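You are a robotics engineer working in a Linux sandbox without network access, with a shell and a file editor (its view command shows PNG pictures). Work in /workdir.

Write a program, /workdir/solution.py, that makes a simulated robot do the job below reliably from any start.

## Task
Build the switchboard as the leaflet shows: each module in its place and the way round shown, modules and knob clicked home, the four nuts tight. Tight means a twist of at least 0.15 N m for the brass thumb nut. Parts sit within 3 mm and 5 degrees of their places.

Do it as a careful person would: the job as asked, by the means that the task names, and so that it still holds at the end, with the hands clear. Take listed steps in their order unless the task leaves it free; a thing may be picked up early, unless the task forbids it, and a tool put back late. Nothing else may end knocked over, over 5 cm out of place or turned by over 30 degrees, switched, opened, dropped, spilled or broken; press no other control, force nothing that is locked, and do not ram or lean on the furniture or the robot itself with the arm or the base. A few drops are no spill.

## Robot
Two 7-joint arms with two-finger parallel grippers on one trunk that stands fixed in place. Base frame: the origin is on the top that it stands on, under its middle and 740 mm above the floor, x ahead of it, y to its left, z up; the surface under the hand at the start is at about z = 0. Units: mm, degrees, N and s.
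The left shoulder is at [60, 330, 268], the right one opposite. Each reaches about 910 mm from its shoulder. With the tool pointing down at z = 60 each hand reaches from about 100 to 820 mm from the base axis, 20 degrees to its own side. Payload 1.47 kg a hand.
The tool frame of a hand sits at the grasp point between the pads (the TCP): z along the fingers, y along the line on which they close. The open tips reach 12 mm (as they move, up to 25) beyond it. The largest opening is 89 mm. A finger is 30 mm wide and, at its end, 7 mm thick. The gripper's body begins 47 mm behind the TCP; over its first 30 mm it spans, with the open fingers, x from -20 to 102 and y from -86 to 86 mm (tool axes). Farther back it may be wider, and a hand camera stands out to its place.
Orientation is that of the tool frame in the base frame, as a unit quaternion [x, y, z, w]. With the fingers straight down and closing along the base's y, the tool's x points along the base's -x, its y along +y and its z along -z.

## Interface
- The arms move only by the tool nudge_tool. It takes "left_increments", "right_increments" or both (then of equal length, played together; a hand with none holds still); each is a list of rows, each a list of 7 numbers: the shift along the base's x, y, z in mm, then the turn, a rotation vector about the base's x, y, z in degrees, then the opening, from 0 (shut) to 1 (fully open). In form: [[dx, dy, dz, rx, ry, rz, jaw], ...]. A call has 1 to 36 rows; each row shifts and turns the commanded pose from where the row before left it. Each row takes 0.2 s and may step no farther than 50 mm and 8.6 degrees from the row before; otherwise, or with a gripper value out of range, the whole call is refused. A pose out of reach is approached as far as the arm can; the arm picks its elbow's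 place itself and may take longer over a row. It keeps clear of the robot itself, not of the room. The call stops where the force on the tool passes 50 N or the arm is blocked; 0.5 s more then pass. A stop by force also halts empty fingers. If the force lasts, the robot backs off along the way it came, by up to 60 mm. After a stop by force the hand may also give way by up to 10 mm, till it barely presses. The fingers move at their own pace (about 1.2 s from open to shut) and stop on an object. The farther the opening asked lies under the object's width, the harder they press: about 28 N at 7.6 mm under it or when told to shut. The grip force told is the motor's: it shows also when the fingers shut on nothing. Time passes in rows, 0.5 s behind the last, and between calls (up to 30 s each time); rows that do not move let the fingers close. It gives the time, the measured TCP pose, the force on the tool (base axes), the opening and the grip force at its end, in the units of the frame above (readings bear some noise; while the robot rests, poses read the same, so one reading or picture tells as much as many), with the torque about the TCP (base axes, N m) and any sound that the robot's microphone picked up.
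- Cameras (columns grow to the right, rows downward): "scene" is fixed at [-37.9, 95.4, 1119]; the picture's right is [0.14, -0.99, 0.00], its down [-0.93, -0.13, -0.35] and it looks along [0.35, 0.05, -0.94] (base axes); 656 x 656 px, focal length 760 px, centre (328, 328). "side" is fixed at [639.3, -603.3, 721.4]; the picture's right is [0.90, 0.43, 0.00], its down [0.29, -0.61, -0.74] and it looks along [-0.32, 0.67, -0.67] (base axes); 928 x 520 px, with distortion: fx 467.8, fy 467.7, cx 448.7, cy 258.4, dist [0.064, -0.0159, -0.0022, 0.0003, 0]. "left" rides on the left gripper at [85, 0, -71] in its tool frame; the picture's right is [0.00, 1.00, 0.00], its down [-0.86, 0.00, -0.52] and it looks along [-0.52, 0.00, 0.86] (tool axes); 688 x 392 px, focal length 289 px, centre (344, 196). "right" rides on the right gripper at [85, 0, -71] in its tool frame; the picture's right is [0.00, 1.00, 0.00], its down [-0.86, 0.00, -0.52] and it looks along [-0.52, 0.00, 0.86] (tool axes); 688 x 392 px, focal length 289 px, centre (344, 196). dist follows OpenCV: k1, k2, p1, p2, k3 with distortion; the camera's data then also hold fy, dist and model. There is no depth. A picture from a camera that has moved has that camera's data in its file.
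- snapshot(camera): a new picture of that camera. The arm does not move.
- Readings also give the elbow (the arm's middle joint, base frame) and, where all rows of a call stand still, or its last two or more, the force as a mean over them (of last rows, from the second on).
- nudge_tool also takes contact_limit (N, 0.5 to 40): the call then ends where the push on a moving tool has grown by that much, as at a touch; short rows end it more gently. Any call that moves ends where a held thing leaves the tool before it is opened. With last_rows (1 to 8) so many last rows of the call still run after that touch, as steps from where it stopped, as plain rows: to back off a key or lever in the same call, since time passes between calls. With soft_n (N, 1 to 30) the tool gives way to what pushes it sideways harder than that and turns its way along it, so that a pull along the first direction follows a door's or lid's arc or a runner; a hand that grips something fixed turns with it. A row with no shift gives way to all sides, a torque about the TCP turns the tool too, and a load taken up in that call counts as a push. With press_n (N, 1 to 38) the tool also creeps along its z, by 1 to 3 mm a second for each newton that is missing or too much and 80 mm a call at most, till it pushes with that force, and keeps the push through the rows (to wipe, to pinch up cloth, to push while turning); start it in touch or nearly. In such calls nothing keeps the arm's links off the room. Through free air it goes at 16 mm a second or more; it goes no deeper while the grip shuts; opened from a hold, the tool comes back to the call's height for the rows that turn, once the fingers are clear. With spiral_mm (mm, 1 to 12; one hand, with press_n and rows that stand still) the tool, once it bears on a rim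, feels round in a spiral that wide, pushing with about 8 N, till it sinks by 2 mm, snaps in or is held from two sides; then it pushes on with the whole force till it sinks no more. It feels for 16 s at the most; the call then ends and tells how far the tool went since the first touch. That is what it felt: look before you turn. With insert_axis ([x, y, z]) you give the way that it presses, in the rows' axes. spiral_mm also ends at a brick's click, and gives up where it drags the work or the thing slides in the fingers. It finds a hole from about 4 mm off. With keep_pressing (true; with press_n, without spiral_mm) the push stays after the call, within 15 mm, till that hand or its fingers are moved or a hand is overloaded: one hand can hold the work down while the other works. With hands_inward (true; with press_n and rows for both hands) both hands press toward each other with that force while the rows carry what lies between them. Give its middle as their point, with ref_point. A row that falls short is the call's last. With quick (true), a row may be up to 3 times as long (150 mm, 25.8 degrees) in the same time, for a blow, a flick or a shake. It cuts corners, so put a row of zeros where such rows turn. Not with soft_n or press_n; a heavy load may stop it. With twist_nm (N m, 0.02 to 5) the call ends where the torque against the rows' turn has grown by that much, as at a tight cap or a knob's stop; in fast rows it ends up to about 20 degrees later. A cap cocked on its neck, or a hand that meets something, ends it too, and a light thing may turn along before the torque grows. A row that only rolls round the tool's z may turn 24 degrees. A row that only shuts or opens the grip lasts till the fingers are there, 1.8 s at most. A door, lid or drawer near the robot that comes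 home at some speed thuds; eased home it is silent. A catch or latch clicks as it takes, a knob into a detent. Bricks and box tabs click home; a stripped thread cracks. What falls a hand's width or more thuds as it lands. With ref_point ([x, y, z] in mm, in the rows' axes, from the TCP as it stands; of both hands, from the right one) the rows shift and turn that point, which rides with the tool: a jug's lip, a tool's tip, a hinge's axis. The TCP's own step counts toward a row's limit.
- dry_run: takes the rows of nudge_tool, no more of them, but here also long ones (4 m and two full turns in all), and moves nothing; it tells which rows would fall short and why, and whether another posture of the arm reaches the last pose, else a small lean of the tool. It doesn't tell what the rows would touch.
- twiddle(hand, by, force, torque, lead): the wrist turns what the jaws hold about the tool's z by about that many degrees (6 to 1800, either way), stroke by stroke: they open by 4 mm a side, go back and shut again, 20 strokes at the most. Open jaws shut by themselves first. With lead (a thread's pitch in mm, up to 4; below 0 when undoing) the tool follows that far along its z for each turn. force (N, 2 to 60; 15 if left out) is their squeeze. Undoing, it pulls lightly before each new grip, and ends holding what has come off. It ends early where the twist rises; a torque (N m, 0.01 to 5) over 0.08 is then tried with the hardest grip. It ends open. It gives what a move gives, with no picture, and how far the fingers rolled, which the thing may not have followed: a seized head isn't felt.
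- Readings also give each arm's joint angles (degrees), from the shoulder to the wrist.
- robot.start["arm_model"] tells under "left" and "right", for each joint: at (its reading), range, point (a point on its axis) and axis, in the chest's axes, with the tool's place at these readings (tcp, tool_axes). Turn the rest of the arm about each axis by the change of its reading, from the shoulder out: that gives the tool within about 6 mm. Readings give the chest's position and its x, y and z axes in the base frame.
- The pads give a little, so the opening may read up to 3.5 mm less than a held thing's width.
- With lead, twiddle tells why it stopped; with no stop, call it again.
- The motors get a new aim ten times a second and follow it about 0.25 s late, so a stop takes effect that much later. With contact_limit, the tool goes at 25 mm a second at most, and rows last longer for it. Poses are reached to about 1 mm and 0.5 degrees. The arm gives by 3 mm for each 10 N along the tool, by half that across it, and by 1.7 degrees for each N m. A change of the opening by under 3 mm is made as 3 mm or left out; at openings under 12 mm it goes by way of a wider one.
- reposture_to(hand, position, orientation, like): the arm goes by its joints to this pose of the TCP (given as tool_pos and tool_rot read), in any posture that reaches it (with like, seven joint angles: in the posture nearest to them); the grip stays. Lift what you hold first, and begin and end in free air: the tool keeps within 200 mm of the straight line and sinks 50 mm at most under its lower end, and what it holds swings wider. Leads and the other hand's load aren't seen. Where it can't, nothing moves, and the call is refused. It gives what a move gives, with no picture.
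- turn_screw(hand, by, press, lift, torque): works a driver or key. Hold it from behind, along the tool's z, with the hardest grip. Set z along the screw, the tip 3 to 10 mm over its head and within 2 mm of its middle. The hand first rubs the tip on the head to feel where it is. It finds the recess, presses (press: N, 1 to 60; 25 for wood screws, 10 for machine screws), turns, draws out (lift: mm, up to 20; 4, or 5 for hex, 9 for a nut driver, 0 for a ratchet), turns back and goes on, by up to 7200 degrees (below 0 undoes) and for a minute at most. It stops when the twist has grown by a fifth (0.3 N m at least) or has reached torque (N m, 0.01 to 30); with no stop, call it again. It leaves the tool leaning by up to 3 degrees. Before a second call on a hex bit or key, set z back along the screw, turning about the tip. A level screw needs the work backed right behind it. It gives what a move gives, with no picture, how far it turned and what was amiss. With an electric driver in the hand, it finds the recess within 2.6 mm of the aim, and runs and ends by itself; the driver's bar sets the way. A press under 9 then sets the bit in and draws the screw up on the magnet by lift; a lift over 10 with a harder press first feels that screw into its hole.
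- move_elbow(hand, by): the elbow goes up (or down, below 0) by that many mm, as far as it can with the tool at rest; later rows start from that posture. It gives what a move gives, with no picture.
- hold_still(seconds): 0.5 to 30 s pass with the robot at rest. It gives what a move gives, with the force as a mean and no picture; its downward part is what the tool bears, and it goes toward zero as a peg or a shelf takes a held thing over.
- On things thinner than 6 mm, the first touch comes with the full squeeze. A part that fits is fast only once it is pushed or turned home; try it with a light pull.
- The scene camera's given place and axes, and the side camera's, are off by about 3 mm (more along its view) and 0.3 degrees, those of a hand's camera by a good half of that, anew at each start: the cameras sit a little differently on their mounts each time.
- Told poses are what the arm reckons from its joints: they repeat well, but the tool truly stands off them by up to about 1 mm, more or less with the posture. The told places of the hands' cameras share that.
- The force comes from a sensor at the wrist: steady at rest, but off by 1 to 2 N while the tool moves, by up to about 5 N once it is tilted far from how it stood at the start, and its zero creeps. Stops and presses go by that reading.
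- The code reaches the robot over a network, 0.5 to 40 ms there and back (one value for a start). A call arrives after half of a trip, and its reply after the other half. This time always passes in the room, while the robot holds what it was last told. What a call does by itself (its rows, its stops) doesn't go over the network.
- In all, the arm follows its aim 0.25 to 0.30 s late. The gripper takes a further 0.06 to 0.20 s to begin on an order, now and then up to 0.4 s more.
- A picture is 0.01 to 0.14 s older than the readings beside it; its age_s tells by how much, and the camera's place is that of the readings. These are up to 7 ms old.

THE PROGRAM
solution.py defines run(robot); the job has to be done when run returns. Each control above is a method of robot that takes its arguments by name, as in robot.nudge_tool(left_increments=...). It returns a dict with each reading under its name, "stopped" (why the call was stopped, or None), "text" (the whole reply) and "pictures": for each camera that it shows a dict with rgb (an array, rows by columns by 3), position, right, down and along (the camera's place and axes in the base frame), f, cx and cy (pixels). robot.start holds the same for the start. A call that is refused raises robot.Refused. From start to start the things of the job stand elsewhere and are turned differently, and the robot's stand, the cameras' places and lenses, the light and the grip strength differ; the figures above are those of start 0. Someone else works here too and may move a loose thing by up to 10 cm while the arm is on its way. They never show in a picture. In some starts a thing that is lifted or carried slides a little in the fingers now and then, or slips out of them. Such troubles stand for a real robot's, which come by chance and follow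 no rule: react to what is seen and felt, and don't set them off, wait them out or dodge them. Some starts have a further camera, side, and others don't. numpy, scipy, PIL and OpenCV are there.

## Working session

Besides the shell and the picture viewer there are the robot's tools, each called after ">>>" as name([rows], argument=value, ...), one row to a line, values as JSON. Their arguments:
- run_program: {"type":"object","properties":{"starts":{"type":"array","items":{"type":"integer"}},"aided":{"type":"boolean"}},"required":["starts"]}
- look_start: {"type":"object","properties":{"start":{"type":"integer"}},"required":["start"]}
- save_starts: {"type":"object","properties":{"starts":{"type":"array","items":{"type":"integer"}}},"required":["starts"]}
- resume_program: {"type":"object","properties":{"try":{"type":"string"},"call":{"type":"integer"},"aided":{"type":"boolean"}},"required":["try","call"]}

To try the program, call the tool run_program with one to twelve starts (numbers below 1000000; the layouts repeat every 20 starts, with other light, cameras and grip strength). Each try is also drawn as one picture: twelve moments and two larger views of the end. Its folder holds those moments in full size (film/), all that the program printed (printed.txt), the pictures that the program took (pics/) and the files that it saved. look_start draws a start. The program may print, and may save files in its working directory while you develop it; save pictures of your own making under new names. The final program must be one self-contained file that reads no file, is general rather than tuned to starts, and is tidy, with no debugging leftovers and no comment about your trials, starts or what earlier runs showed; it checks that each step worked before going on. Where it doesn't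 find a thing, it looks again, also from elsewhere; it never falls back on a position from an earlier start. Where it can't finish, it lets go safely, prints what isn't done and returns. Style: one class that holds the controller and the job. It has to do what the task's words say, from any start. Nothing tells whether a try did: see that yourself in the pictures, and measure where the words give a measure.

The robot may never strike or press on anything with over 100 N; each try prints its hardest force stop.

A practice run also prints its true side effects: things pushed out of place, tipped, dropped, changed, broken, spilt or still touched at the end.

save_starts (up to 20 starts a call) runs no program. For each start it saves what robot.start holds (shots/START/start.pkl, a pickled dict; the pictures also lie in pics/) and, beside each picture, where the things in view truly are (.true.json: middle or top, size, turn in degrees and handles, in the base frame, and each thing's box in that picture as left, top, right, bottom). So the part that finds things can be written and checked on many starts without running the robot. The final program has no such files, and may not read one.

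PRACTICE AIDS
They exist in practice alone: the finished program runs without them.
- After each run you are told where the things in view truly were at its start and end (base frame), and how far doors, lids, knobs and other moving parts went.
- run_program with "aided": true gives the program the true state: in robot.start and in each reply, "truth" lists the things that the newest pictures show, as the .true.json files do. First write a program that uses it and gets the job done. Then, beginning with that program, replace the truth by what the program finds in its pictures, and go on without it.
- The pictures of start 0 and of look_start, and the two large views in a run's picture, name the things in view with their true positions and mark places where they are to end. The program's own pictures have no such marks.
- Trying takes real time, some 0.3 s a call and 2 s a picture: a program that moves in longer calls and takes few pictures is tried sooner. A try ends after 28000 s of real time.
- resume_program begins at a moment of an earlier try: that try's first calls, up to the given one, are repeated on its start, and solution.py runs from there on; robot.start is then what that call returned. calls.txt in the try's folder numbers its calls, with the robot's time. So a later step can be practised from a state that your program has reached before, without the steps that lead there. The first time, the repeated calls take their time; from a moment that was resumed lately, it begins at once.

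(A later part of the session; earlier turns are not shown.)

View /workdir/pics/end0.png

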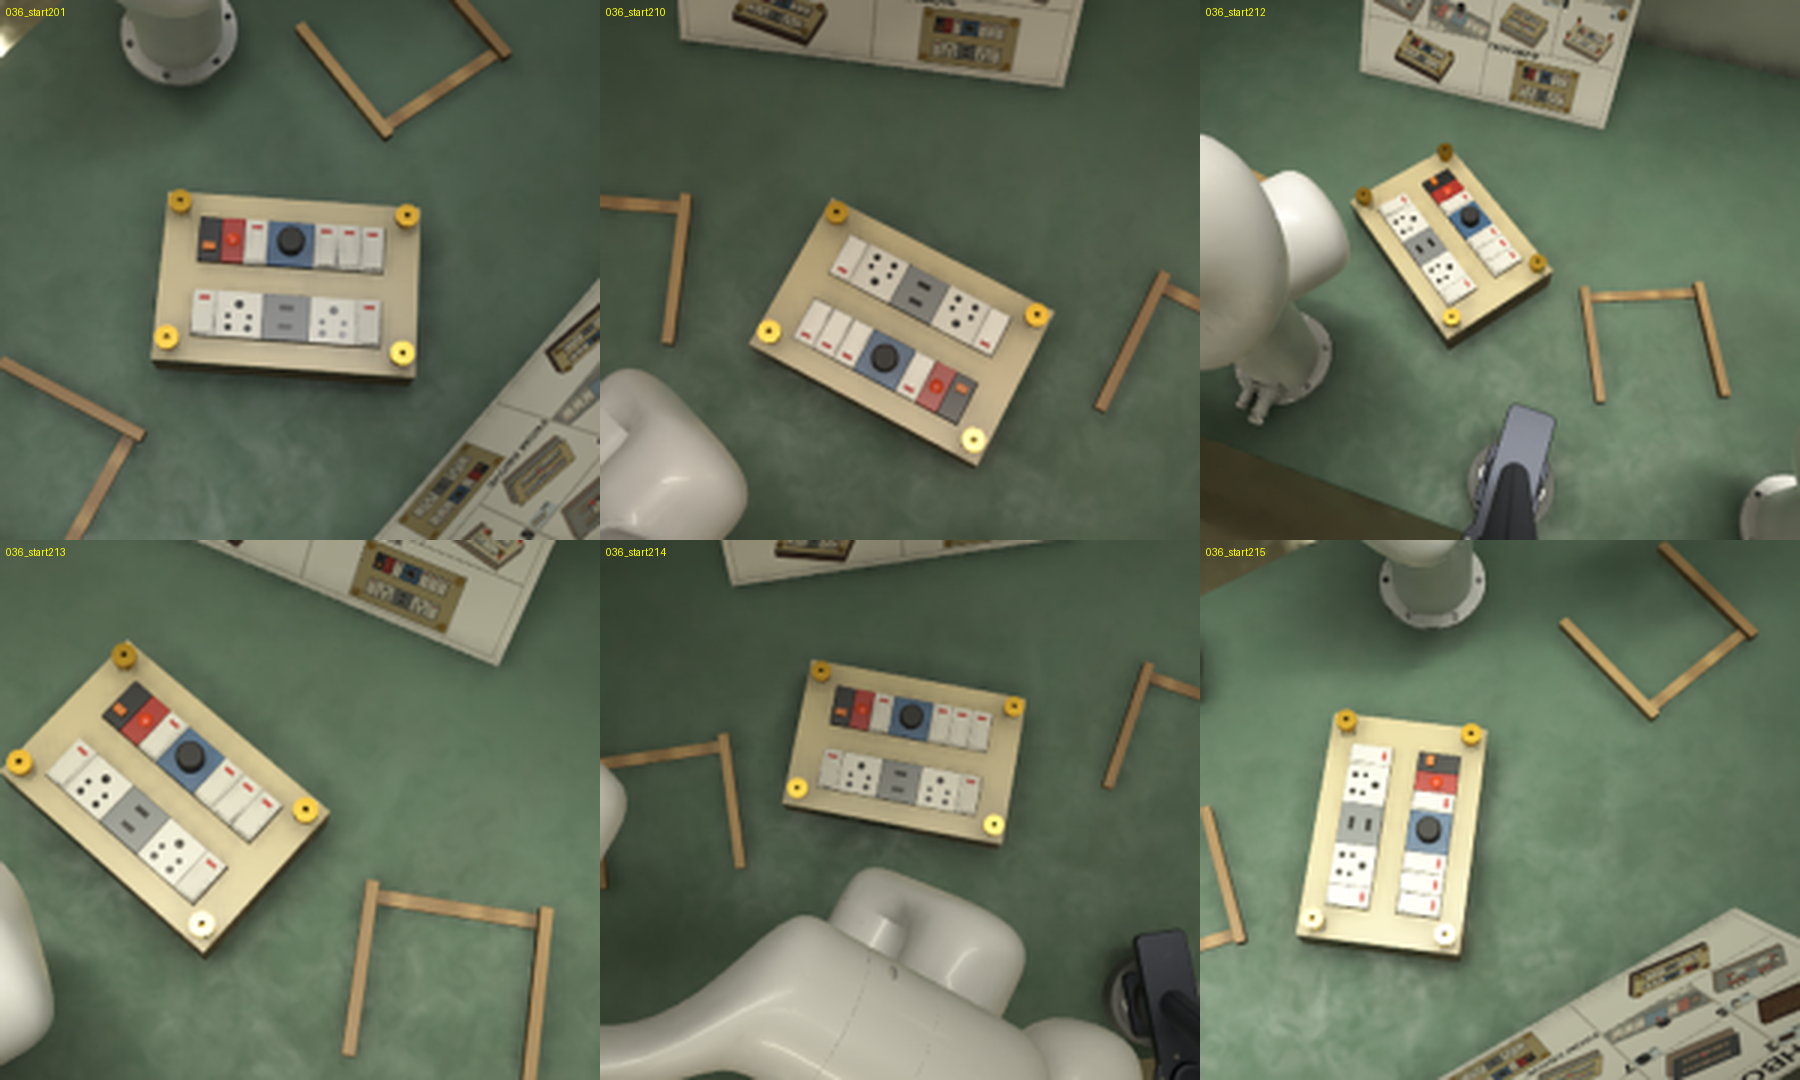

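View /workdir/pics/end1.png

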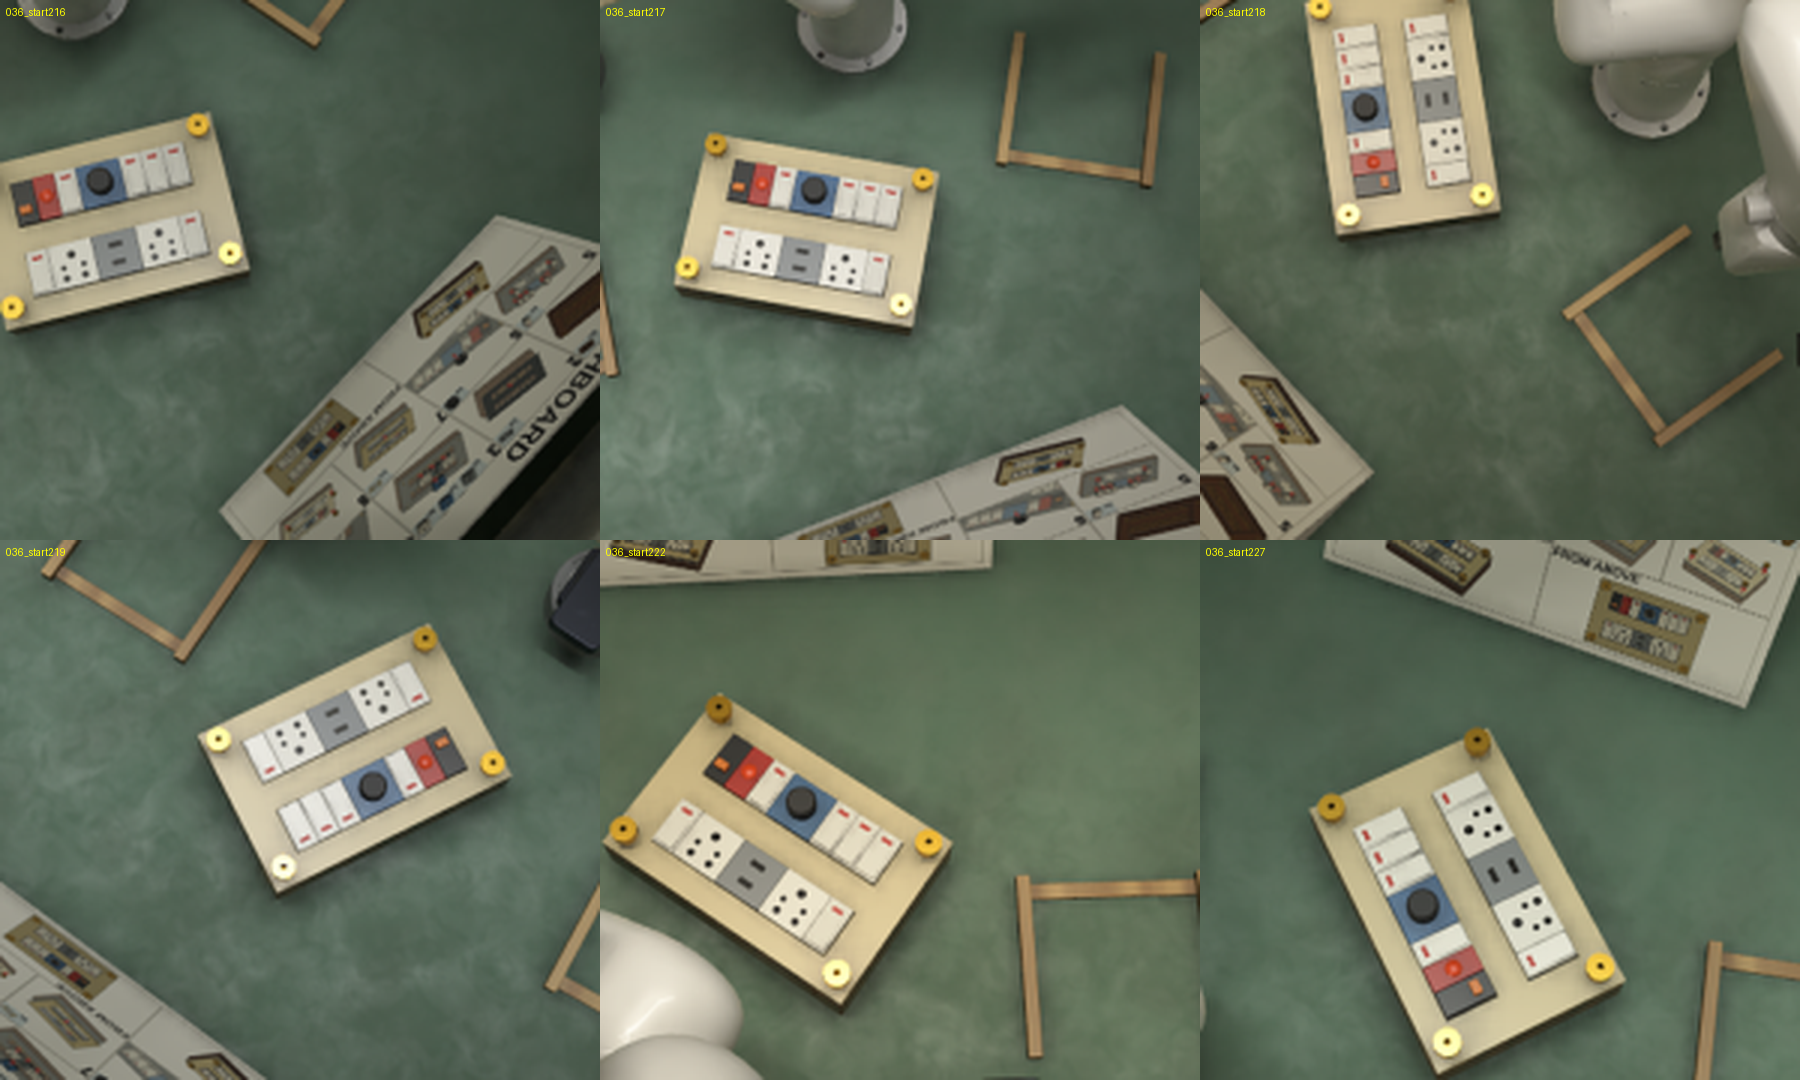

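```bash
cd /workdir; python3 - <<'E'
from PIL import Image, ImageDraw
import glob
W=Image.new('RGB',(1200,540))
for i,s in enumerate((216,218)):
    f=glob.glob(f'runs/036_start{s}/film/11_*.png')[0]
    im=Image.open(f).convert('RGB').crop((190,80,390,260)).resize((600,540),Image.LANCZOS)
    ImageDraw.Draw(im).text((6,6),str(s),fill=(255,255,0))
    W.paste(im,(i*600,0))
W.save('pics/end2.png')
E
for d in runs/036_start*; do echo "== $d"; cat $d/printed.txt; done; grep -n -i "stop" runs/036_start227/calls.txt | head
```

```text
== runs/036_start201
Trying again: the nut slipped out of the fingers.
The switchboard is built.
== runs/036_start210
Trying again: the fingers didn't close on the charger.
Trying again: the charger wasn't seen where it lay.
Trying again: the fan lies otherwise than it seemed.
Trying again: the fan slipped out of the fingers.
Trying again: the rocker slipped out of the fingers.
The switchboard is built.
== runs/036_start212
Trying again: the fingers met something at the rocker.
Trying again: the rocker wasn't seen where it lay.
Trying again: the nut slipped out of the fingers.
Trying again: the nut wasn't seen where it lay.
Trying again: the nut lies otherwise than it seemed.
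Trying again: the nut wasn't seen where it lay.
Trying again: the nut wasn't seen where it lay.
The switchboard is built.
== runs/036_start213
The switchboard is built.
== runs/036_start214
The switchboard is built.
== runs/036_start215
Trying again: the nut slipped out of the fingers.
Trying again: the charger slipped out of the fingers.
Trying again: the fingers didn't close on the lamp.
Trying again: the lamp wasn't seen where it lay.
The switchboard is built.
== runs/036_start216
The switchboard is built.
== runs/036_start217
The switchboard is built.
== runs/036_start218
The switchboard is built.
== runs/036_start219
The switchboard is built.
== runs/036_start222
Trying again: the socket slipped out of the fingers.
Trying again: the rocker slipped out of the fingers.
The switchboard is built.
== runs/036_start227
The switchboard is built.
```

View /workdir/pics/end2.png

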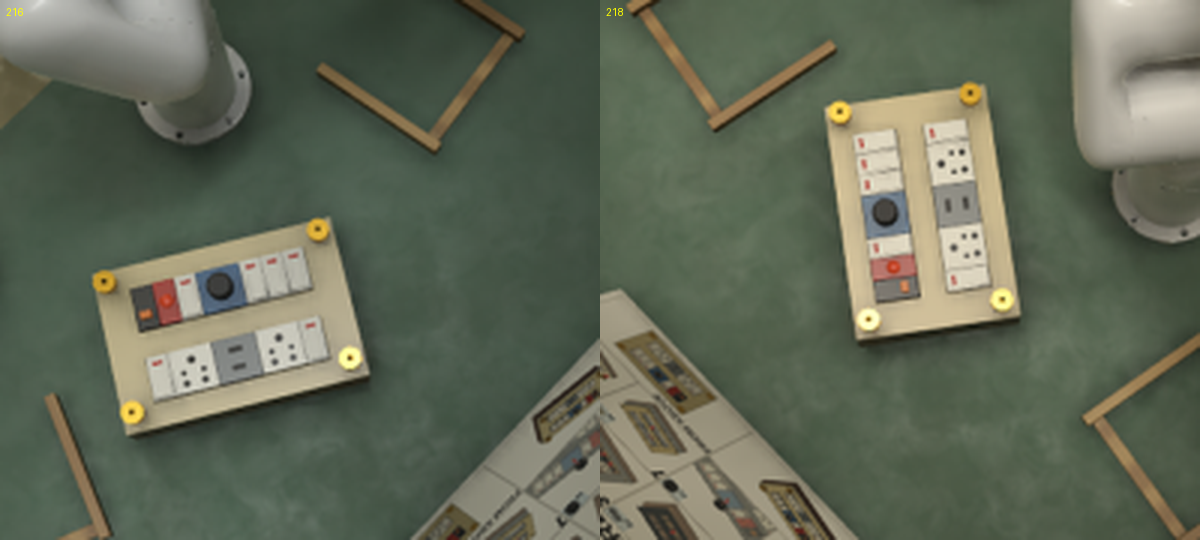

